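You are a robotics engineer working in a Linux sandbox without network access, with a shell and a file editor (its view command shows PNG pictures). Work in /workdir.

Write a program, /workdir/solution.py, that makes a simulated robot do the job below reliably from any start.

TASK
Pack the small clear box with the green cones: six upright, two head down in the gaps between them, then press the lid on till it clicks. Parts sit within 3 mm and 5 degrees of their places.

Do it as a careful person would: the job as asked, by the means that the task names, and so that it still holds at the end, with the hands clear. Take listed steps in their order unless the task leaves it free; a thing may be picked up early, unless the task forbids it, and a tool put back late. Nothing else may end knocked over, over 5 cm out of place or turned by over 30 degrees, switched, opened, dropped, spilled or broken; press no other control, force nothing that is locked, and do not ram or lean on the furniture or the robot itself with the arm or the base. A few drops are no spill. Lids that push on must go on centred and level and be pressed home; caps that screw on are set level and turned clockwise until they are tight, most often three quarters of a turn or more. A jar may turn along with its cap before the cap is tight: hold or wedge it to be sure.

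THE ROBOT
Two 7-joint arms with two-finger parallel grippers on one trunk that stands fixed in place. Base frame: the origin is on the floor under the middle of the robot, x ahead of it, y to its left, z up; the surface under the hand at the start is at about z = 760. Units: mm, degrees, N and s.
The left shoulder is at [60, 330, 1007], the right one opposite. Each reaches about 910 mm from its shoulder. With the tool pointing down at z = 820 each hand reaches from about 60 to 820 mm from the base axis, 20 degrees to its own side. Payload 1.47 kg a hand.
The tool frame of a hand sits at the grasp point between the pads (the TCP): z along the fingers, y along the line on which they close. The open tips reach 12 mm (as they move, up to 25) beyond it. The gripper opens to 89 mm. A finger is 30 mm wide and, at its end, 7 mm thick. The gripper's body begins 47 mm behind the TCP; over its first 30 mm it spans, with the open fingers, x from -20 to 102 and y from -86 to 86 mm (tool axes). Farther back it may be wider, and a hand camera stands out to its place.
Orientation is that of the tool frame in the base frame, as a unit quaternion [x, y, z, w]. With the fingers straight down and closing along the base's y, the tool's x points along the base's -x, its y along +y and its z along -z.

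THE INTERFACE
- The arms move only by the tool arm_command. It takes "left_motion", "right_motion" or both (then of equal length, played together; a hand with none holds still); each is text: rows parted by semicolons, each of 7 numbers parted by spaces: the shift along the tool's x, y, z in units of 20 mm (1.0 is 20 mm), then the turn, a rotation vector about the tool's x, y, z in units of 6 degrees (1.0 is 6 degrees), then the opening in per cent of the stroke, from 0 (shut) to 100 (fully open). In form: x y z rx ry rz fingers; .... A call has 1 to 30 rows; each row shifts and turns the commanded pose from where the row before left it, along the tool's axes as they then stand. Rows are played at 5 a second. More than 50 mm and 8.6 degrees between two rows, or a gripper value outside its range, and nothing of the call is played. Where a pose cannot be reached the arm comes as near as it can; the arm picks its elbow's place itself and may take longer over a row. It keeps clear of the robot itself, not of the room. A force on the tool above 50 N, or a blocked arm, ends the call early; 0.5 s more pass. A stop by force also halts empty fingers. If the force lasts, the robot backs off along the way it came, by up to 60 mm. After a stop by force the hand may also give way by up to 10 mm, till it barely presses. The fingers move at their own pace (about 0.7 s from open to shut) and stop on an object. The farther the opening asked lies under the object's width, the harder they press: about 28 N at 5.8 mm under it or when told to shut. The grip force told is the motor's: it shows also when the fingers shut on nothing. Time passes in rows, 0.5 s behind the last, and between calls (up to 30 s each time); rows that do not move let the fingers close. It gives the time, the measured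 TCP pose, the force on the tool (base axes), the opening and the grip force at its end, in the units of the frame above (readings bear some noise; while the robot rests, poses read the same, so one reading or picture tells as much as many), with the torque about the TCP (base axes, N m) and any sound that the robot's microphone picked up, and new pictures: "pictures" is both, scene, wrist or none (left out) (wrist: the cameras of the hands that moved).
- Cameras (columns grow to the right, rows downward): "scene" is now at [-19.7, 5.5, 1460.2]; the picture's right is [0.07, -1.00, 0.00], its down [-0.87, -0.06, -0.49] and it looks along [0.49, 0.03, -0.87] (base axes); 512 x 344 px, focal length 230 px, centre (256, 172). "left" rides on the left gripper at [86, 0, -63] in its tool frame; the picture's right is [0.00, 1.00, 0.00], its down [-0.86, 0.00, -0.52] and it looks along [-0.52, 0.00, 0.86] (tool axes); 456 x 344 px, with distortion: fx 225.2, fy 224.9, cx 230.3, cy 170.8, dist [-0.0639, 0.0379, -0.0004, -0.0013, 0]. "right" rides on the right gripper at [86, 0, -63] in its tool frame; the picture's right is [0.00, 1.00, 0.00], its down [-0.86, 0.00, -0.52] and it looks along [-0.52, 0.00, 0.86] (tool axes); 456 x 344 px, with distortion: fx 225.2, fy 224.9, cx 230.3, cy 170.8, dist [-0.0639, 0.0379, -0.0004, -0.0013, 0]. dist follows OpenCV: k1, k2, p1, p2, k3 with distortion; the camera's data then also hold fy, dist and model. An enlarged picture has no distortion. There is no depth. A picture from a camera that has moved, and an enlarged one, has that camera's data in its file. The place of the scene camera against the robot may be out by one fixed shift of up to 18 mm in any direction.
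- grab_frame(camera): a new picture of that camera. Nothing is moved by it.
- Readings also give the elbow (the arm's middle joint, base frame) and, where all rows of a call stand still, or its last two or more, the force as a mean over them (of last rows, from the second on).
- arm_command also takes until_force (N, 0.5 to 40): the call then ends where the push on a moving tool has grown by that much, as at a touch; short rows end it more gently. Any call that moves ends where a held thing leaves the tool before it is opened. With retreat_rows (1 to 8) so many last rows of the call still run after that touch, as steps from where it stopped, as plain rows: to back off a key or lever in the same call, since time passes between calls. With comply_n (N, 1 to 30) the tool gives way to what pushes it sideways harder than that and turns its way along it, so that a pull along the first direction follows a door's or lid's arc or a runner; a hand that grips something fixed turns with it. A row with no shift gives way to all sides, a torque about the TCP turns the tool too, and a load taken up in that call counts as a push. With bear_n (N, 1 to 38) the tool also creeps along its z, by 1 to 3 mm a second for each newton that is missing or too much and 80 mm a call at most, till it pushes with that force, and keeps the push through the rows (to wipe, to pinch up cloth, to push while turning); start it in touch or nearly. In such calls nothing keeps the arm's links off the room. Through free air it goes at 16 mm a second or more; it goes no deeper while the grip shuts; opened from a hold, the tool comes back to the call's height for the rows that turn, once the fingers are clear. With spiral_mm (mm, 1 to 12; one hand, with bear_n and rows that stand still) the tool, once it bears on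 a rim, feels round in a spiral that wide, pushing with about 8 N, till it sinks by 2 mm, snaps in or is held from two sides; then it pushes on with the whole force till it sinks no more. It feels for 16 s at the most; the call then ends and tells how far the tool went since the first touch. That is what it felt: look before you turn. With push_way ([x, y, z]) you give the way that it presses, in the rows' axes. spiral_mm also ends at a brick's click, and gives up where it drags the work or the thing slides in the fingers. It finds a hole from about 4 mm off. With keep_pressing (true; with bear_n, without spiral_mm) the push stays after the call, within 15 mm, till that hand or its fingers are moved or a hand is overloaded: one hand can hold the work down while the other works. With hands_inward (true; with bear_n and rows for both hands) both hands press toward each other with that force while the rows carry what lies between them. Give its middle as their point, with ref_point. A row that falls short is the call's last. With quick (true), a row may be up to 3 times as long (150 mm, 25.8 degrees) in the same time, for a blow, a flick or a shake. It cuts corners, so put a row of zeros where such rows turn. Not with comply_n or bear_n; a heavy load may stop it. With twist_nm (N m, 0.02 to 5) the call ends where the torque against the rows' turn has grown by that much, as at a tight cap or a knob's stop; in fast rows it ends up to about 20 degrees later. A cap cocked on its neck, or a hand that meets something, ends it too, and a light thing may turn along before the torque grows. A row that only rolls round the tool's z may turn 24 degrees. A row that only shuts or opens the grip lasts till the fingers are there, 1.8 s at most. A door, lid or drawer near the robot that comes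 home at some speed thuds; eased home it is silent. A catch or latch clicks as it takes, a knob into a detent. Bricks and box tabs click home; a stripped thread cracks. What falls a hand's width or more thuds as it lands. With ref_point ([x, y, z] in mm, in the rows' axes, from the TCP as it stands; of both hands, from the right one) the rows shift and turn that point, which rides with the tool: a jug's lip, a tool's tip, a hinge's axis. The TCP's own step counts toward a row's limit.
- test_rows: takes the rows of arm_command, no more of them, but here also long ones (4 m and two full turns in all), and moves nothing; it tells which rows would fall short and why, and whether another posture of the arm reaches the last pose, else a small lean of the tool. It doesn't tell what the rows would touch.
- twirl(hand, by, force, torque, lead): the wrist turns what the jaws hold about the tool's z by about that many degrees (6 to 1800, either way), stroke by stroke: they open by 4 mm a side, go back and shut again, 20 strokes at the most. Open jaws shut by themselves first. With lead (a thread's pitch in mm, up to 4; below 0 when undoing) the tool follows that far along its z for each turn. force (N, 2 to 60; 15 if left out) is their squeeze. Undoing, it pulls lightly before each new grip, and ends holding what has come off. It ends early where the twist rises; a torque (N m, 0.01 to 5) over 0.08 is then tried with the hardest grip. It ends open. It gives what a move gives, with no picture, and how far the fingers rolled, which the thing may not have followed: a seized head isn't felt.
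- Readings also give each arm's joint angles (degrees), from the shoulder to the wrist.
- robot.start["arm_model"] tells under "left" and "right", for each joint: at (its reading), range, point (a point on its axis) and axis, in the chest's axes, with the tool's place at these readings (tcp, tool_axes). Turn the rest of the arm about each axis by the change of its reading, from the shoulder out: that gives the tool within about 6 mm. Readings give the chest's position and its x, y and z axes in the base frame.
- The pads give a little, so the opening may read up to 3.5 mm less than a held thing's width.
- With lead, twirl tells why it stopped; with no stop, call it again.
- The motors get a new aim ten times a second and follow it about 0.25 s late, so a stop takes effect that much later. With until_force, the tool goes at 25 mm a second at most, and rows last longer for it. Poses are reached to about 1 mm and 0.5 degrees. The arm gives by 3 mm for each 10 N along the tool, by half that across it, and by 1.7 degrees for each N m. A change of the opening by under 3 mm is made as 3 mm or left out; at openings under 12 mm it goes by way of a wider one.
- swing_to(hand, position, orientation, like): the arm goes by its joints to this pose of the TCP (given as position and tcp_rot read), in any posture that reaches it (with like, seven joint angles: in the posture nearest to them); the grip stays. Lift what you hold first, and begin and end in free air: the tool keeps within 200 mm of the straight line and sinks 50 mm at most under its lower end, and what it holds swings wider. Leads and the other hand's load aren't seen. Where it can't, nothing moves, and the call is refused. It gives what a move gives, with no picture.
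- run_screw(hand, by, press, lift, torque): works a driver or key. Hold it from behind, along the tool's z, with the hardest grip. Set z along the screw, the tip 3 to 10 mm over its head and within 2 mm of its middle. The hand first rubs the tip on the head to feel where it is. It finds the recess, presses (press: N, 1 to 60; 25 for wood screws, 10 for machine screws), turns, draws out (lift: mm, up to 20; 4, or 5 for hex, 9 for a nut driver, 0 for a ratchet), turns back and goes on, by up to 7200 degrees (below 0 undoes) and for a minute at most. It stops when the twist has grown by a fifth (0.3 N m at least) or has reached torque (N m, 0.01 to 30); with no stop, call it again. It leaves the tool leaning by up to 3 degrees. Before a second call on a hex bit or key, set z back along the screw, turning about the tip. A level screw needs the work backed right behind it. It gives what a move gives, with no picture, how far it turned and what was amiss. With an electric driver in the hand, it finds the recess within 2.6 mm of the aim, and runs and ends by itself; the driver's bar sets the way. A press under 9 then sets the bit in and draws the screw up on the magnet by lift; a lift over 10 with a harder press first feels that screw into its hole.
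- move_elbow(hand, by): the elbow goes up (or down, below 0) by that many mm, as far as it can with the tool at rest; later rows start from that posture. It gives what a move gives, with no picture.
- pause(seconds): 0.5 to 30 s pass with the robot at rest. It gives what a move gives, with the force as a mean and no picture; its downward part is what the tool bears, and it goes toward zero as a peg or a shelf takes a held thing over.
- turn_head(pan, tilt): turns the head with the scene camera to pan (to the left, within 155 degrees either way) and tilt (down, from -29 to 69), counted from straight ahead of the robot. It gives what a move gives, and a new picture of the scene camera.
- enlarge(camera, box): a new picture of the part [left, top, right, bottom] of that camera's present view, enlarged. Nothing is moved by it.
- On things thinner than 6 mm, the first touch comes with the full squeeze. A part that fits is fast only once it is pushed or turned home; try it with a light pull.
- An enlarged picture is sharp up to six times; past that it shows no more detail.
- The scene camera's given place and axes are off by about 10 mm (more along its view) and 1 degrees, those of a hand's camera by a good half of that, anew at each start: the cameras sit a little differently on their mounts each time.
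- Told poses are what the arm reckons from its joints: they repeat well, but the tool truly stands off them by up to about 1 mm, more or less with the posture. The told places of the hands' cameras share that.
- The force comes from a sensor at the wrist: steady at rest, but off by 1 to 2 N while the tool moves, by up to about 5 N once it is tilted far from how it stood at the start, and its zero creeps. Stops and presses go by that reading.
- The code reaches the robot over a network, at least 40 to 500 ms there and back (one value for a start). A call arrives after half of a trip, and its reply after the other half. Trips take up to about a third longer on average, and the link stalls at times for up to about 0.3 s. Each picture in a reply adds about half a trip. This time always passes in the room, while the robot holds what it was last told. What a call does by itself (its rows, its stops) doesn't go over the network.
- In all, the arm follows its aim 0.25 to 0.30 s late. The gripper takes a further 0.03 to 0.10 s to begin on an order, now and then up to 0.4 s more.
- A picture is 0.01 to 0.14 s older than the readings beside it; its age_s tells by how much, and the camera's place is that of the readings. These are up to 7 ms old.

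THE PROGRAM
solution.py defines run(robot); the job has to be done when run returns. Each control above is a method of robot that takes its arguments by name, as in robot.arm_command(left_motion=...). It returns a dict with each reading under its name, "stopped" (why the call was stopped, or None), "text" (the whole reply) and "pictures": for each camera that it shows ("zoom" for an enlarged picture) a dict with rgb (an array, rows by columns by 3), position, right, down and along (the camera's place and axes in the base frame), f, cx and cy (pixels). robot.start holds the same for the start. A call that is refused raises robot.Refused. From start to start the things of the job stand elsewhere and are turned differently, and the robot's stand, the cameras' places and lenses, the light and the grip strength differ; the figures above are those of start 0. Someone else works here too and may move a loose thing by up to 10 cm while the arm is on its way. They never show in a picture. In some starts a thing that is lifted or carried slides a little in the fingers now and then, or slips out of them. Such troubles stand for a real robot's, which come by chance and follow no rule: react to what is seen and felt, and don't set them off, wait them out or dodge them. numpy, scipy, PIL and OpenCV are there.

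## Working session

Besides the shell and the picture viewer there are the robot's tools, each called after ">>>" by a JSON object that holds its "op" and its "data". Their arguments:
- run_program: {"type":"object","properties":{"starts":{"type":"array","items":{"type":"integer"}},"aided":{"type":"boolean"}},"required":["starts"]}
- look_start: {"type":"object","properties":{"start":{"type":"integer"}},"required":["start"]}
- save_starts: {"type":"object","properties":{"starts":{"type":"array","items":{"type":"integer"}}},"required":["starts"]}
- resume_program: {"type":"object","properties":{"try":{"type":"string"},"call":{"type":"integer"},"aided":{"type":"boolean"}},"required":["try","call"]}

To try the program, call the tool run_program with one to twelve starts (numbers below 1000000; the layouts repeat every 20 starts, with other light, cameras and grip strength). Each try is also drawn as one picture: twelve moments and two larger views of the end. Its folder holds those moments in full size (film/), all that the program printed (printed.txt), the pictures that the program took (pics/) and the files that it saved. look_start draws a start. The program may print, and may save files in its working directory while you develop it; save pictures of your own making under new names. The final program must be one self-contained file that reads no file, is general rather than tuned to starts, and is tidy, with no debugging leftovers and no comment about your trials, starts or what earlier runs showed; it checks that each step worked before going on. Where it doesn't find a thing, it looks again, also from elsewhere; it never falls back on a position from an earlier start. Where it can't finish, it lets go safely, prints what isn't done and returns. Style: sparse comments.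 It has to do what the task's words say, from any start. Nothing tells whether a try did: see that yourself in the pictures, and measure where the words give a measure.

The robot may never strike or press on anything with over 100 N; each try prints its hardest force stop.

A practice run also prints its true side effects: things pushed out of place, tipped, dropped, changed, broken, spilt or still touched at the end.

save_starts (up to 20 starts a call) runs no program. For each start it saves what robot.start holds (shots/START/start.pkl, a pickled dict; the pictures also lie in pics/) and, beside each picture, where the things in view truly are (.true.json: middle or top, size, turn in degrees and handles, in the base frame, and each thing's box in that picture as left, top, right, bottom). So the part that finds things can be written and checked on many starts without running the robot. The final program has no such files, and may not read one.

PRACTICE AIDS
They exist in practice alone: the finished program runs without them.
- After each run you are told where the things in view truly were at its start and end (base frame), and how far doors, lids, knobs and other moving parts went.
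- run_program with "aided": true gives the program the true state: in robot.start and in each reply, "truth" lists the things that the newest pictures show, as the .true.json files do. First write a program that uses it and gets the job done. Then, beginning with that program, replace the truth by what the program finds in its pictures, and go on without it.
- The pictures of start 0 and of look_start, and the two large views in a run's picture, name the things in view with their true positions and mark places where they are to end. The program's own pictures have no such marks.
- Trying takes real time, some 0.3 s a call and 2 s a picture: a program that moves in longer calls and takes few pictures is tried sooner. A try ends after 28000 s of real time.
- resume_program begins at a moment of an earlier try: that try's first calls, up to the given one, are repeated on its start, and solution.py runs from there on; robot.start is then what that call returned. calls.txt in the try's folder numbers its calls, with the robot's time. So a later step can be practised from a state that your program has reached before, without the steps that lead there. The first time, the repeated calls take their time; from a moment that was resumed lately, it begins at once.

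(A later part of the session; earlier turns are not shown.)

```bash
            if place in table.packed and self.offset(place) > (2.0 if self.corrections < 4 else 2.7):
                self.corrections += 1
                table.loose.append(table.packed.pop(place))

    def offset(self, place):
        return apart(self.table.packed[place], self.table.model(place))

    def find_strays(self, arm):
        table = self.table
        table.loose = [cone for cone in table.loose if not table.at_jig(cone)]
        views = [view.without(table.leaflet(), 2.0)
                 for view in self.views_of(arm, table.box.out(UP * 30), (85, 72), count=3)]
        table.packed = {place: cone for place, cone in table.packed.items()
                        if all(view.share(view.green(), cone.out(CONE_SHELL)) > 0.55 for view in views)}
        self.note(views[0])
        for _ in range(3):
            cone = find_stray(views, table.cones(), table.jig(22.0), table.sunk)
            self.report('stray', cone)
            if cone is None:
                return
            if cone.z[2] > 0.99:
                cone = standing_cone(cone.origin)
            table.loose = [other for other in table.loose if apart(other, cone) > 12] + [cone]

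    def find_lid(self, arm):
        """Looks round the place where the lid was last, for a lid that lies askew or on the box."""
        table, trace = self.table, self.lid_trace
        guess = Frame.level([*trace.origin[:2], TABLE + 22], trace.yaw)
        views = list(self.views_of(arm, guess.origin + UP * 10, (85, 85), count=3))
        lid, agreement = find_lid_near(views, guess, table.box) if views else (None, 0)
        self.report('lidsearch', lid, agreement)
        if agreement > 0.5:
            table.lid = lid

    def look_at_load(self, arm, *more):
        points = (arm.frame * arm.load).out(arm.load_shell)
        return arm.look(np.vstack([points + shift for shift in grid([-9, 9], [-9, 9], [-9, 9])] + list(more)))

    def check_load(self, arm, view):
        """Measures how the held thing sits in the fingers; returns whether it was seen."""
        if arm.load_shell is CONE_SHELL:
            clear = view.without([cone.out(CONE_SHELL) for cone in self.table.packed.values()], 1.0)
            outlines, doubt = cone_outlines(clear), np.array([0.8, 0.4, 0.6, 1.0, 1.5, 1.0])
            pivot = UP * np.clip((BASE_RADIUS - arm.width / 2) / np.tan(np.radians(TAPER)), 0, 32)
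        else:
            across = np.abs(arm.load.axes[1]).round()
            squash = 1 - across * (1 - min(arm.width / (across @ [75.0, 52.4, 1.0]), 1))
            outlines, doubt, pivot = lid_outlines(view, squash), np.array([1.5, 0.6, 1.0, 1.0, 2.0, 1.5]), UP * 10
        place = floating(view.hand * arm.load, pivot, view.hand)
        seen, agreement = fit(outlines, place, doubt, 3.0)
        for reach in (3.0, 8.0) if agreement < 0.9 else ():
            slid, better = fit(outlines, place, doubt * [2.5, 1, 3, 3, 4, 2], reach)
            if better > max(agreement + 0.08, 0.7):
                seen, agreement = slid, better
        self.report('load', view.hand.inverse() * seen, agreement)
        if agreement > 0.6:
            arm.load = view.hand.inverse() * seen
        return agreement > 0.6

    # Handling

    def grip(self, grasp, thing, shell, opening):
        arm = grasp.arm
        self.tried.append((arm.side, grasp.pick))
        arm.move([raised(grasp.pick, arm.aim[2] - grasp.pick[2])])
        if arm.lower(grasp.pick):
            if arm.pose[2] > grasp.pick[2] + 2.5:
                raise Trouble('the fingers met something on their way down')
            arm.move([raised(arm.aim, 1.2)])
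        arm.set_opening(opening)
        if not arm.grips():
            raise Trouble('the fingers closed on nothing')
        arm.load, arm.load_shell = arm.frame.inverse() * thing, shell

    def lift(self, grasp):
        arm = grasp.arm
        arm.move([raised(arm.aim, grasp.hover[2] - arm.aim[2])], step=15, rest=1)
        return self.check_load(arm, self.look_at_load(arm))

    def let_go(self, arm, opening):
        thing, arm.load = arm.frame * arm.load, None
        arm.set_opening(opening)
        arm.move([raised(arm.aim, 45)], step=12)
        return thing

    def take_cone(self, grasp, cone, goal):
        """Lifts the cone; gives False where a close look has called for another plan."""
        table, arm = self.table, grasp.arm
        arm.opening = grasp.opening
        self.travel(arm, grasp.hover)
        if not table.at_jig(cone):
            self.note(arm.look(cone_middle(cone) + grid([-55, 55], [-55, 55], [-20, 20])))
            seen = min(table.loose, key=lambda other: apart(other, cone), default=cone)
            if seen is cone or apart(seen, cone) > 30:
                self.tried.append((arm.side, grasp.pick))
                raise Trouble('a cone was not seen where it was expected')
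            if angle_between(seen.z, cone.z) > 8 or apart(seen, cone) > 8:
                return False
            grasp.follow(seen, 0 if stands(seen) else wrap(azimuth(seen.z) - azimuth(cone.z)))
            cone = seen
            if table.headroom(grasp.pick, hand_shape(grasp.width, grasp.opening), skip=cone)[0] < 0.5:
                self.tried.append((arm.side, grasp.pick))
                return False
        self.grip(grasp, cone, CONE_SHELL, 0.0)
        table.remove(cone)
        if goal.lean is not ANYHOW:
            if abs(arm.width - grasp.width) > 3.5:
                arm.load = None
                raise Trouble('the fingers did not close on the cone as planned')
            arm.load = arm.load.moved([0, -arm.load.out(UP * (30 if grasp.width < 16 else 0))[1], 0])
        self.lift(grasp)
        return True

    def put_pose(self, arm, goal, yaw):
        poses, _ = cone_puts(self.table, [yaw], arm.load, arm.width, goal)
        if not len(poses):
            poses, cost = cone_puts(self.table, arm.yaws(self.table.box.yaw, 15), arm.load, arm.width, goal)
            cost = cost + effort(arm, poses, 50) + turning(poses, arm.aim)
            if not np.isfinite(cost).any():
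                raise Trouble('the hand has no room to set the cone down')
            poses = poses[[np.argmin(cost)]]
        if goal.place in SLOTS:
            poses[0, :3] -= Frame.level([0, 0, 0], poses[0, 3]).out([*arm.drift, 0])
        return poses[0]

    def put_cone(self, arm, goal, yaw):
        table = self.table
        for allowed in (2.2, 2.2, 5.0):
            put = self.put_pose(arm, goal, yaw)
            self.travel(arm, table.aloft(put, self.shape(arm))[0])
            if goal.place is None:
                view = self.look_at_load(arm)
            else:
                view = self.look_at_load(arm, table.box.out(RIM_LINE), table.box.out(RIM_LINE * 1.15))
            self.check_load(arm, view)
            if goal.place in SLOTS:
                self.locate_box(view.without([(view.hand * arm.load).out(CONE_SHELL)]))
            put = self.put_pose(arm, goal, put[3])
            arm.move([raised(put, arm.aim[2] - put[2])], step=8)
            falls = put[2] > goal.pose_for(arm.load, put[3])[2] + 2
            touched = arm.lower(put if falls else raised(put, -1.5))
            self.report('put', touched, arm.pose - put, put[2] - goal.pose_for(arm.load, put[3])[2])
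            if not touched or arm.pose[2] < put[2] + allowed or (goal.place is None and arm.pose[2] < put[2] + 15):
                return self.let_go(arm, arm.width + 5.5)
            arm.move([raised(arm.aim, 20)], step=10)
            if goal.place in SLOTS:
                goal.spot[:2] *= 0.95
        raise Trouble('the cone met something on its way down')

    def move_cone(self, choices):
        """Carries out the first of the (cone, goal) choices for which there is a way."""
        table = self.table
        for cone, goal in choices:
            grasp = self.choose(lambda arm: cone_plans(table, arm, cone, goal), 30)
            if grasp is not None:
                break
        else:
            raise Trouble('no cone can be taken')
        arm, from_jig = grasp.arm, table.at_jig(cone)
        self.report('move', cone, goal, grasp)
        if not self.take_cone(grasp, cone, goal):
            return
        cone = self.put_cone(arm, goal, grasp.put[3])
        yaw = arm.aim[3]
        if goal.place is None:
            table.loose.append(cone)
            for view in self.views_of(arm, cone_middle(cone), (90, 90)):
                self.note(view)
            if from_jig:
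                self.inspect(arm)
            return
        table.packed[goal.place] = cone
        self.inspect(arm)
        if goal.place in SLOTS and goal.place in table.packed:
            miss = Frame.level(table.box.out(goal.spot), yaw).into(table.packed[goal.place].origin)[:2]
            arm.drift = np.clip(arm.drift + 0.35 * miss, -1.2, 1.2)

    def choices(self, place):
        """What may be done to fill a place, best first."""
        table = self.table
        target = Goal.in_box(table, place)
        stand, lay, drop = (Goal(table, table.free_spot(), lean) for lean in (UPRIGHT, LYING, ANYHOW))
        cones = sorted(table.loose, key=lambda cone: apart(cone, table.model((0, 0))))
        inside = [cone for cone in cones if table.in_box(cone)]
        if inside:
            if len(inside) == 1 and stands(inside[0]) and place in SLOTS:
                yield inside[0], target
            inside.sort(key=lambda cone: -cone_middle(cone)[2])
            yield from ((cone, stand if stands(cone) else drop) for cone in inside)
            uprights = [cone for cone in table.packed.values() if stands(cone)]
            yield from ((cone, stand) for cone in sorted(uprights, key=lambda cone: apart(cone, inside[0])))
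            return
        ready = [cone for cone in cones if stands(cone) == (place in SLOTS)]
        yield from ((cone, drop) for cone in cones if table.at_jig(cone) and not stands(cone))
        yield from ((cone, target) for cone in ready)
        yield from ((cone, stand if stands(cone) else drop) for cone in ready)
        others = [cone for cone in cones if cone not in ready]
        yield from ((cone, lay if stands(cone) else stand) for cone in others)
        yield from ((cone, stand if stands(cone) else drop) for cone in others)

    def seat(self):
        return self.table.box.moved(UP * LID_RESTING)

    def take_lid(self):
        """Lifts the lid; gives None where a close look has called for another plan."""
        table, lid = self.table, self.table.lid
        if lid is None:
            raise Trouble('the lid was not found')
        grasp = self.choose(lambda arm: lid_plans(table, arm, self.seat()), 45)
        if grasp is None:
            raise Trouble('the lid cannot be taken')
        arm, arm.opening = grasp.arm, grasp.opening
        self.travel(arm, grasp.hover)
        if not self.lid_at_box():
            self.note(arm.look(lid.origin + grid([-70, 70], [-70, 70], [0, LID_HEIGHT])))
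            if table.lid is None or table.lid is lid:
                self.tried.append((arm.side, grasp.pick))
                raise Trouble('the lid was not seen where it was expected')
            turn = wrap(table.lid.yaw - lid.yaw, 180)
            if abs(turn) > 8 or np.linalg.norm(table.lid.origin - lid.origin) > 8:
                return None
            lid = Frame.level(table.lid.origin, lid.yaw + turn)
            grasp.follow(lid, turn)
        self.lid_trace, table.lid = lid, None
        self.grip(grasp, lid, LID_SHELL, grasp.width - 10)
        if not self.lift(grasp):
            raise Trouble('the lid was not seen in the hand')
        return grasp

    def put_lid(self):
        table = self.table
        grasp = self.take_lid()
        if grasp is None:
            return
        arm = grasp.arm
        for _ in range(3):
            put = lid_pose(arm.load, self.seat(), grasp.put[3])
            self.travel(arm, table.aloft(put, self.shape(arm))[0])
            view = self.look_at_load(arm, table.box.out(RIM_LINE * 1.1))
            self.check_load(arm, view)
            self.locate_box(view, 2.5)
            put = lid_pose(arm.load, self.seat(), put[3])
            arm.move([raised(put, arm.aim[2] - put[2])], step=8)
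            arm.heard = ''
            touched = arm.lower(raised(put, -2), last=9)
            self.report('put', touched, arm.pose - put, 0)
            if arm.pose[2] < put[2] + 2.5:
                self.lid_trace = table.lid = self.let_go(arm, grasp.width + 12)
                self.check_seat(arm)
                return
            arm.move([raised(arm.aim, 20)], step=10)
        raise Trouble('the lid would not go on')

    def check_seat(self, arm):
        """Measures whether the lid lies centred and level on the box."""
        table = self.table
        view = self.look_into_box(arm)
        lid, agreement = fit(lid_outlines(view), floating(table.lid, UP * 10, table.box), [2, 2, 1.5, 3, 3, 3], 3.0)
        self.report('lid', table.box.inverse() * lid, agreement)
        if agreement < 0.6:
            raise Trouble('the lid was not seen on the box')
        off = self.seat().into(lid.origin)
        square = angle_between(lid.z, UP) < 4 and abs(wrap(lid.yaw - table.box.yaw, 180)) < 3
        self.lid_on = square and np.all(np.abs(off) < [2.8, 2.8, 3.5]) and off[2] < 1.5
        self.lid_trace = table.lid = lid

    def press_lid(self):
        table, arm = self.table, self.active
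        top = np.array([*table.lid.origin[:2], self.seat().origin[2] + LID_HEIGHT])
        poses = np.array([pose_at(top, [15 * np.sign(tilt), 0, finger_reach(0)], yaw, tilt)
                          for yaw in arm.yaws(table.box.yaw, 30) for tilt in (0, 12, -12, 20, -20, 30, -30)])
        poses = poses[table.headroom(poses, hand_shape(0, 0), skip=table.lid) > -1]
        cost = effort(arm, poses, 20) + (poses[:, 4] / 8) ** 2 + turning(poses, arm.aim)
        press = next((pose for pose in poses[np.argsort(cost)[:20]]
                      if arm.reaches(self.route(arm, raised(pose, 20)), [raised(pose, -15)])), None)
        if press is None:
            raise Trouble('the lid cannot be reached for pressing')
        arm.opening = 0.0
        self.travel(arm, raised(press, 20))
        idle = arm.force[2]
        arm.lower(raised(press, -6))
        first = arm.pose.copy()
        for _ in range(14):
            arm.move([arm.aim + [*(0.6 * (first - arm.pose)[:2]), -2.0, 0, 0, 0]], rest=1, bearing=True)
            self.report('press', arm.pose - press, arm.force, arm.heard)
            if 'snap' in arm.heard or arm.force[2] - idle > 40:
                break
        arm.move([raised(press, 30)], step=12)
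        self.lid_shut = 'snap' in arm.heard
        if not self.lid_shut:
            raise Trouble('the lid did not click')
        self.check_seat(arm)

    def set_down(self, arm):
        """Puts whatever the hand still holds on a free spot of the cloth."""
        table = self.table
        spot = table.free_spot()
        if arm.load_shell is CONE_SHELL:
            goals = [Goal(table, spot, lean) for lean in (UPRIGHT, LYING, ANYHOW)]
            goal = next(goal for goal in goals if abs(goal.tilt_for(arm.load)) < 55)
            self.put_cone(arm, goal, arm.aim[3])
        else:
            put = lid_pose(arm.load, Frame.level(table.box.out(spot), (arm.frame * arm.load).yaw), arm.aim[3])
            self.travel(arm, table.aloft(put, self.shape(arm))[0])
            arm.lower(raised(put, -2))
            self.lid_trace = self.let_go(arm, STROKE)

    # The course of the job

    def prepare(self):
        self.park()
        for arm in self.arms:
            arm.move([arm.parking])
            arm.unwind()
        self.find_box()
        self.measure_leaflet(40.0)
        self.use(self.arms[0])
        _, self.eye.error, _ = calibrate([self.scene_rim], self.table.box, [0.3, 0.3, 0.3, 0.2], [15, 1])
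        self.park()
        self.measure_leaflet(3.0)
        self.survey()
        self.sweep()
        self.prepared = self.in_order = True

    def free_hand(self):
        arm = self.active
        if arm is None:
            return
        arm.move([arm.aim], rest=1) if arm.load is None else None
        if arm.load is not None and arm.grips():
            self.set_down(arm)
            return
        if arm.load is not None and arm.load_shell is LID_SHELL:
            self.lid_trace = arm.frame * arm.load
        arm.load = None
        if arm.grips():
            arm.set_opening(arm.width + 5)
        arm.move([raised(arm.aim, 30)], step=15)

    def recover(self):
        """Takes stock anew after something has gone wrong."""
        table, arm = self.table, self.active or self.arms[0]
        self.free_hand()
        table.lid, self.lid_on = None, False
        self.survey()
        self.use(arm if arm.calibrated else self.arms[0])
        if table.lid is None and self.lid_trace is not None:
            self.find_lid(self.active)
        if not self.lid_at_box():
            self.inspect(self.active, thoroughly=True)
            self.sweep()
        elif np.linalg.norm(table.lid.origin - self.seat().origin) < 5:
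            self.check_seat(self.active)
        self.in_order = True

    def step(self):
        place = next((place for place in SLOTS + GAPS if place not in self.table.packed), None)
        if not self.prepared:
            self.prepare()
        elif not self.in_order:
            self.recover()
        elif place is not None:
            self.move_cone(self.choices(place))
        elif not self.lid_on:
            self.put_lid()
        else:
            self.press_lid()

    def left_undone(self):
        packed = self.table.packed
        undone = [f'{sum(place not in packed for place in places)} cone(s) to go in {way}'
                  for places, way in ((SLOTS, 'upright'), (GAPS, 'head down')) if not all(p in packed for p in places)]
        undone += [f'a cone stands {self.offset(place):.1f} mm off its place' for place in packed
                   if self.offset(place) > 3]
        return undone + ([] if self.lid_shut and self.lid_on else ['the lid is not shut'])

    def run(self):
        setbacks = 0
        for _ in range(70):
            try:
                self.step()
            except (Trouble, self.robot.Refused) as trouble:
                print('Trouble:', trouble)
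                setbacks, self.in_order = setbacks + 1, False
            if self.lid_shut or setbacks > 12:
                break
        for action in (self.free_hand, self.park):
            try:
                action()
            except (Trouble, self.robot.Refused) as trouble:
                print('Trouble:', trouble)
        undone = self.left_undone()
        print('Not done: ' + '; '.join(undone) if undone else 'The box is packed and its lid has clicked shut.')

    def report(self, *args):
        pass


def run(robot):
    Job(robot).run()
E
cat > dev/spy.py <<'E'


import pickle as _pk, sys as _sys, time as _time
np.set_printoptions(precision=1,suppress=True,linewidth=220)
_out=open('report.txt','w'); _print=print
def print(*a):
    _print(*a,file=_out,flush=True)
    if any(k in str(a[0]) for k in('STOP','Trouble','END','Not done','FAULT','stray','lidsearch')) or 'thud' in str(a): _print(*a)
FAULTS=globals().get('FAULTS')
class _Spy:
    def __init__(s,robot): s._r=robot; s.start=robot.start; s.Refused=robot.Refused; s.log=[]; s.truth=robot.start.get('truth'); s.t=0; s.job=None; s.n=0
    def __getattr__(s,name):
        f=getattr(s._r,name)
        def g(**kw):
            s.n+=1; r=f(**kw); s.t=r.get('time_s',s.t)
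            if r.get('stopped') and 'as much as' not in r['stopped']: print(f'   [{s.n} {s.t:.0f}s] STOP '+r['stopped'][:70])
            if r.get('heard'): print(f'   [{s.n} {s.t:.0f}s] HEARD',r['heard'])
            for cam,p in (r.get('pictures') or {}).items():
                fr=_sys._getframe(1); names=[]
                while fr: names.append(fr.f_code.co_name); fr=fr.f_back
                names=[n for n in names if n not in('look','look_at_load','look_into_box','g','views_of','<listcomp>')]
                s.truth=r.get('truth'); j=s.job; a=j.active; T=j.table; fz=lambda f:None if f is None else (f.origin,f.axes)
                eye=j.eye if kw.get('camera','scene')=='scene' else a.eye
                s.log.append(dict(n=s.n,label=names[0],cam=kw.get('camera'),pic=p,truth=s.truth,err=eye.error.copy(),box=fz(T.box),lid=fz(T.lid),gap=T.leaflet_gap,trace=fz(j.lid_trace),
                    packed={k:fz(v) for k,v in T.packed.items()},loose=[fz(c) for c in T.loose],
                    pose=None if a is None else a.pose.copy(),width=None if a is None else a.width,mount=None if a is None else fz(a.mount),load=None if a is None else fz(a.load)))
            return r
        return g
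def _report(j,kind,*a):
    s=j.robot; tr=s.truth or []; pre=f'[{s.n} {s.t:.0f}s p{len(s.log)-1}] {kind}'; T=j.table; arm=j.active
    def near(p,name):
        c=[t for t in tr if name in t['name']]
        return min(c,key=lambda t:np.linalg.norm(t['centre']-p)) if c else None
    if kind=='load':
        cone=arm.load_shell is CONE_SHELL; m=[0,0,20 if cone else 10.5]; p=arm.frame.out(a[0].out(m)); t=near(p,'green' if cone else 'lid')
        print(pre,'w%.1f/%.0fN'%(arm.width,arm.squeeze),'moved',a[0].out(m)-arm.load.out(m),'lean %.1f'%wrap(lean_in_hand(a[0])-lean_in_hand(arm.load)),'ag %.2f'%a[1],'' if t is None else f"truth-est {arm.frame.axes.T@(t['centre']-p)} tilt {t['tilt']} est {angle_between(arm.frame.axes@a[0].z,UP):.0f}")
    elif kind=='inspect':
        print(pre,' '.join('-' if p not in T.packed else '%.1f,%.1f'%tuple(T.box.into(cone_middle(T.packed[p]))[:2]-p) for p in SLOTS+GAPS),'loose',len(T.loose),'drift',arm.drift)
    elif kind in('stray','lidsearch'):
        if a[0] is None: _print(pre,None,file=_out); return
        p=a[0].out([0,0,20 if kind=='stray' else 10.5]); t=near(p,'green' if kind=='stray' else 'lid')
        print(pre,T.box.into(p),'tilt %.0f az %.0f'%(angle_between(a[0].z,UP),azimuth(a[0].z)),*['%.2f'%x for x in a[1:]],'' if t is None else f"truth-est {t['centre']-p} tilt {t['tilt']} yaw {t['yaw']}")
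    elif kind=='move': print(pre,T.box.into(cone_middle(a[0])),'tilt %.0f'%angle_between(a[0].z,UP),'->',a[1].spot,a[1].lean,a[2].arm.side,a[2].pick[3:5],a[2].put[3:5],'w %.1f/%.1f cost %.1f'%(a[2].width,a[2].opening,a[2].cost))
    elif kind=='put': print(pre,a[0],a[1],'fall %.1f'%a[2],'pose',arm.side,arm.pose[3:5])
    elif kind=='lid': print(pre,a[0].origin,'tilt %.1f yaw %.1f ag %.2f'%(angle_between(a[0].z,UP),wrap(a[0].yaw,180),a[1]))
    elif kind=='press':
        if 'snap' in a[2] or a[1][2]>30: print(pre,a[0][:3],a[1])
    else: print(pre,*a)
Job.report=_report
def run(robot):
    spy=_Spy(robot); job=spy.job=Job(spy); t=_time.time()
    if FAULTS: FAULTS(job)
    try: job.run()
    finally:
        try:
            tr=robot.grab_frame(camera='scene').get('truth')
            if tr and job.table.box is not None:
                T=job.table; lid=[t for t in tr if 'lid' in t['name']]; B=[t for t in tr if 'box' in t['name']]+[t for t in lid if job.lid_shut]
                b=Frame.level([*np.mean([x['centre'][:2] for x in B],0),760],T.box.yaw+wrap(B[0]['yaw']-T.box.yaw,180)) if B else T.box
                nom=np.array(SLOTS+GAPS); cs=[t for t in tr if 'green' in t['name']]
                off=[np.linalg.norm(nom-b.into(t['centre'])[:2],axis=1).min() for t in cs]
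                print('END off',np.array(off),'tilt',[t['tilt'] for t in cs],'lid',[(int(t['centre'][2]),t['tilt']) for t in lid],'mine',np.array([job.offset(p) for p in SLOTS+GAPS if p in T.packed]))
        except Exception as e: print('END fail',e)
        print('errors',job.eye.error,[a.eye.error for a in job.arms],'gap',job.table.leaflet_gap,'real %.0fs'%(_time.time()-t)); _pk.dump(spy.log,open('log.pkl','wb'))
E
./build.sh dev/spy.py
sed -i "s/pl=cone_plans(T,a,c,Goal(T,\[\*GAPS\[0\],FLOOR\],0,24))/g=Goal.in_box(T,GAPS[0]); pl=cone_plans(T,a,c,g)/; s/'%.1f(%d,%d>%d,%d)'%(b.cost,\*b.pick\[3:5\],\*b.put\[3:5\])/'%.1f(%d,%d>%d,%d f%.0f)'%(b.cost,*b.pick[3:5],wrap(b.put[3]-T.box.yaw),b.put[4],b.put[2]-g.pose_for(b.held,b.put[3])[2])/; s/T.packed\[p\]=standing_cone(T.box.out(\[\*p,FLOOR\]))/T.packed[p]=standing_cone(T.box.out([p[0]*.97,p[1]*.97,FLOOR]))/; s/for n in range(20):/for n in (0,1,4,6,11,15,18):/" dev/plan.py; time python dev/plan.py
```

```text
1795 lines
0 [419.  66.] -83 6 l:7.9(104,-40>135,40 f10) r:7.7(-75,35>45,-45 f12) l:7.1(85,-40>135,40 f10) r:8.3(-275,-40>135,40 f10) LID l:0.0(92,0) LID r:0.0(-88,0)
1 [574.  65.] -34 6 l:8.0(-26,35>135,-45 f10) r:7.3(-206,-40>135,40 f10) l:8.0(134,-30>45,50 f11) r:7.1(-226,-40>135,40 f10) LID l:0.6(152,-12) LID r:1.0(-208,-12)
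4 [547.  40.] -80 6 l:7.4(108,-40>135,40 f10) r:7.7(-252,-40>135,40 f10) l:10.1(88,-40>135,40 f10) r:11.0(-272,-30>135,50 f13) LID l:0.0(101,0) LID r:0.0(-79,0)
6 [667.  14.] -101 6 l:7.3(86,-40>135,40 f10) r:8.5(-93,30>-45,-50 f13) l:7.1(67,-40>135,40 f10) r:8.9(-293,-30>135,50 f13) LID l:3.4(86,-28) LID r:0.6(-94,-12)
11 [678.  59.] -58 6 l:8.1(130,-30>45,50 f11) r:7.3(-230,-40>135,40 f10) l:7.8(110,-35>45,45 f10) r:7.8(-250,-40>135,40 f10) LID l:5.6(122,-36) LID r:4.9(-148,-12)
15 [637.  76.] -34 6 l:8.0(153,-30>45,50 f11) r:7.3(-206,-40>135,40 f10) l:7.8(134,-35>45,45 f10) r:7.1(-226,-40>135,40 f10) LID l:3.2(141,-28) LID r:7.1(-129,-20)
18 [412.   2.] -89 6 l:7.7(99,-40>135,40 f10) r:8.2(-81,30>-135,-50 f11) l:7.1(79,-40>135,40 f10) r:8.5(-281,-40>150,40 f14) LID l:4.1(-9,0) LID r:4.1(-9,0)
real	0m38.450s
user	0m38.398s
sys	0m0.103s
```

```bash
cd /workdir && ls && wc -l src/*.py dev/spy.py && cat build.sh && cat src/a_head.py
```

```text
build.sh
dev
mont.py
pics
runs
shots
solution.py
src
src_old2
start0
tools_overview.py
  170 src/a_head.py
  445 src/b_view.py
  197 src/c_arm.py
  305 src/d_table.py
  608 src/e_job.py
   64 dev/spy.py
 1789 total
#!/bin/sh
cd /workdir; python - "$@" <<'P'
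import glob,sys
parts=[open(f).read().strip('\n') for f in sorted(glob.glob('src/[a-z]_*.py'))]
text='\n\n\n'.join(parts)+'\n'
for extra in sys.argv[1:]: text+=open(extra).read()
open('solution.py','w').write(text); compile(text,'solution.py','exec'); print(text.count('\n'),'lines')
P
"""Packs eight incense cones into the small clear box and snaps the lid on.

A hand pose is [x, y, z, yaw, tilt, roll]; at zero angles the fingers point down and the hand camera is on the
robot's side. Tilt turns the hand about the line on which the fingers close. Units: mm, degrees, N.
"""
from copy import copy

import cv2
import numpy as np
from scipy.ndimage import map_coordinates
from scipy.spatial import ConvexHull
from scipy.spatial.transform import Rotation

UP = np.array([0.0, 0.0, 1.0])
FLIP = np.diag([-1.0, 1.0, -1.0])
STROKE = 88.8
TABLE = 760.0

CONE_LENGTH, BASE_RADIUS, TIP_RADIUS = 40.0, 10.4, 4.0
TAPER = np.degrees(np.arctan((BASE_RADIUS - TIP_RADIUS) / CONE_LENGTH))
PITCH = 23.0
SLOTS = [(u * PITCH, v * PITCH) for v in (0.5, -0.5) for u in (1, 0, -1)]
GAPS = [(-0.5 * PITCH, 0.0), (0.5 * PITCH, 0.0)]

# Heights over the table and half sizes.
FLOOR, RIM, JIG_TOP, LID_HEIGHT, LID_RESTING = 9.5, 38.0, 18.0, 21.0, 34.5
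BOX_HALF, JIG_HALF, LID_HALF = (38.0, 26.5), (53.0, 41.0), (40.0, 28.5)
LEAFLET_GAP, LEAFLET_RISE, LEAFLET_HEIGHT = 62.0, 1.4, 275.0


class Trouble(Exception):
    """A step went wrong; a new look and another try may mend it."""


def unit(v):
    return np.asarray(v, float) / np.linalg.norm(v)


def wrap(angle, period=360.0):
    return (angle + period / 2) % period - period / 2


def heading(yaw):
    return np.array([np.cos(np.radians(yaw)), np.sin(np.radians(yaw)), 0.0])


def azimuth(v):
    return np.degrees(np.arctan2(v[1], v[0]))


def angle_between(a, b):
    return np.degrees(np.arccos(np.clip(unit(a) @ unit(b), -1, 1)))


def attitude(pose):
    return Rotation.from_euler('ZYX', np.asarray(pose)[..., 3:] * [1, -1, 1], degrees=True).as_matrix() @ FLIP


def pose_at(point, tool_point, yaw, tilt, roll=0.0):
    """The hand pose that brings a point of the tool frame to a point of the base frame."""
    pose = np.array([0, 0, 0, yaw, tilt, roll], float)
    pose[:3] = point - attitude(pose) @ tool_point
    return pose


def pose_of(hand, near_yaw):
    angles = Rotation.from_matrix(hand.axes @ FLIP).as_euler('ZYX', degrees=True) * [1, -1, 1]
    angles[0] = near_yaw + wrap(angles[0] - near_yaw)
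    return np.concatenate([hand.origin, angles])


def raised(pose, by):
    return pose + np.array([0, 0, by, 0, 0, 0.0])


def grid(xs, ys, zs):
    return np.stack(np.meshgrid(xs, ys, zs), -1).reshape(-1, 3).astype(float)


class Frame:
    """A rigid placement: an origin and a matrix whose columns are the axes."""

    def __init__(self, origin, axes):
        self.origin, self.axes = np.array(origin, float), np.array(axes, float)

    @classmethod
    def level(cls, origin, yaw):
        return cls(origin, np.column_stack([heading(yaw), heading(yaw + 90), UP]))

    @classmethod
    def along(cls, origin, z):
        z = unit(z)
        x = unit(np.cross(UP if abs(z[2]) < 0.9 else [0, 1, 0], z))
        return cls(origin, np.column_stack([x, np.cross(z, x), z]))

    @classmethod
    def of_hand(cls, pose):
        return cls(pose[:3], attitude(pose))

    @property
    def yaw(self):
        return azimuth(self.axes[:, 0])

    @property
    def z(self):
        return self.axes[:, 2]

    def out(self, points):
        return np.asarray(points, float) @ self.axes.T + self.origin

    def into(self, points):
        return (np.asarray(points, float) - self.origin) @ self.axes

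    def __mul__(self, inner):
        return Frame(self.out(inner.origin), self.axes @ inner.axes)

    def inverse(self):
        return Frame(-self.origin @ self.axes, self.axes.T)

    def moved(self, shift, turn=(0, 0, 0)):
        """Shifted and turned about its own origin, along the outer axes."""
        return Frame(self.origin + shift, Rotation.from_rotvec(turn, degrees=True).as_matrix() @ self.axes)


# A cone is a Frame with its origin in the middle of the wide end and z towards the tip.

def cone_radius(station):
    return BASE_RADIUS + (TIP_RADIUS - BASE_RADIUS) * station / CONE_LENGTH


def cone_middle(cone):
    return cone.out([0, 0, CONE_LENGTH / 2])


def standing_cone(foot):
    return Frame.along(foot, UP)


def lying_cone(spot, yaw):
    """A cone on its side with its middle over the spot and its tip towards yaw."""
    cos, sin = np.cos(np.radians(TAPER)), np.sin(np.radians(TAPER))
    axis = heading(yaw) * cos - UP * sin
    return Frame.along(spot + UP * cone_radius(CONE_LENGTH / 2) * cos - axis * CONE_LENGTH / 2, axis)


def stands(cone):
    return cone.z[2] > 0.98


def apart(cone, other):
    return np.linalg.norm(cone_middle(cone) - cone_middle(other))


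def ring(radius, z, count=32):
    a = np.linspace(0, 2 * np.pi, count, endpoint=False)
    return np.column_stack([radius * np.cos(a), radius * np.sin(a), np.full(count, z)])


def rounded(half, corner, z):
    arc = np.radians(np.linspace(0, 90, 7))
    quarter = np.column_stack([half[0] - corner + corner * np.cos(arc), half[1] - corner + corner * np.sin(arc)])
    flat = np.vstack([quarter * [x, y] for x in (1, -1) for y in (1, -1)])
    return np.column_stack([flat, np.full(len(flat), z)])


CONE_SHELL = np.vstack([ring(r, z) for r, z in ((9.2, 0), (10.35, 1.1), (7.45, 20), (4.4, 38.2), (3.3, 40))])
CONE_SKIN = np.vstack([ring(cone_radius(z), z, 16) for z in np.linspace(0, CONE_LENGTH, 21)])
LID_SHELL = np.vstack([rounded((39.6, 28.4), 11.0, 0), rounded((39.6, 28.4), 11.0, 3), rounded((35.8, 24.4), 7.2, 21)])
LID_LINE = rounded((34.85, 23.8), 6.3, 20.7)
RIM_LINE = rounded((37.35, 25.85), 8.5, RIM)
```

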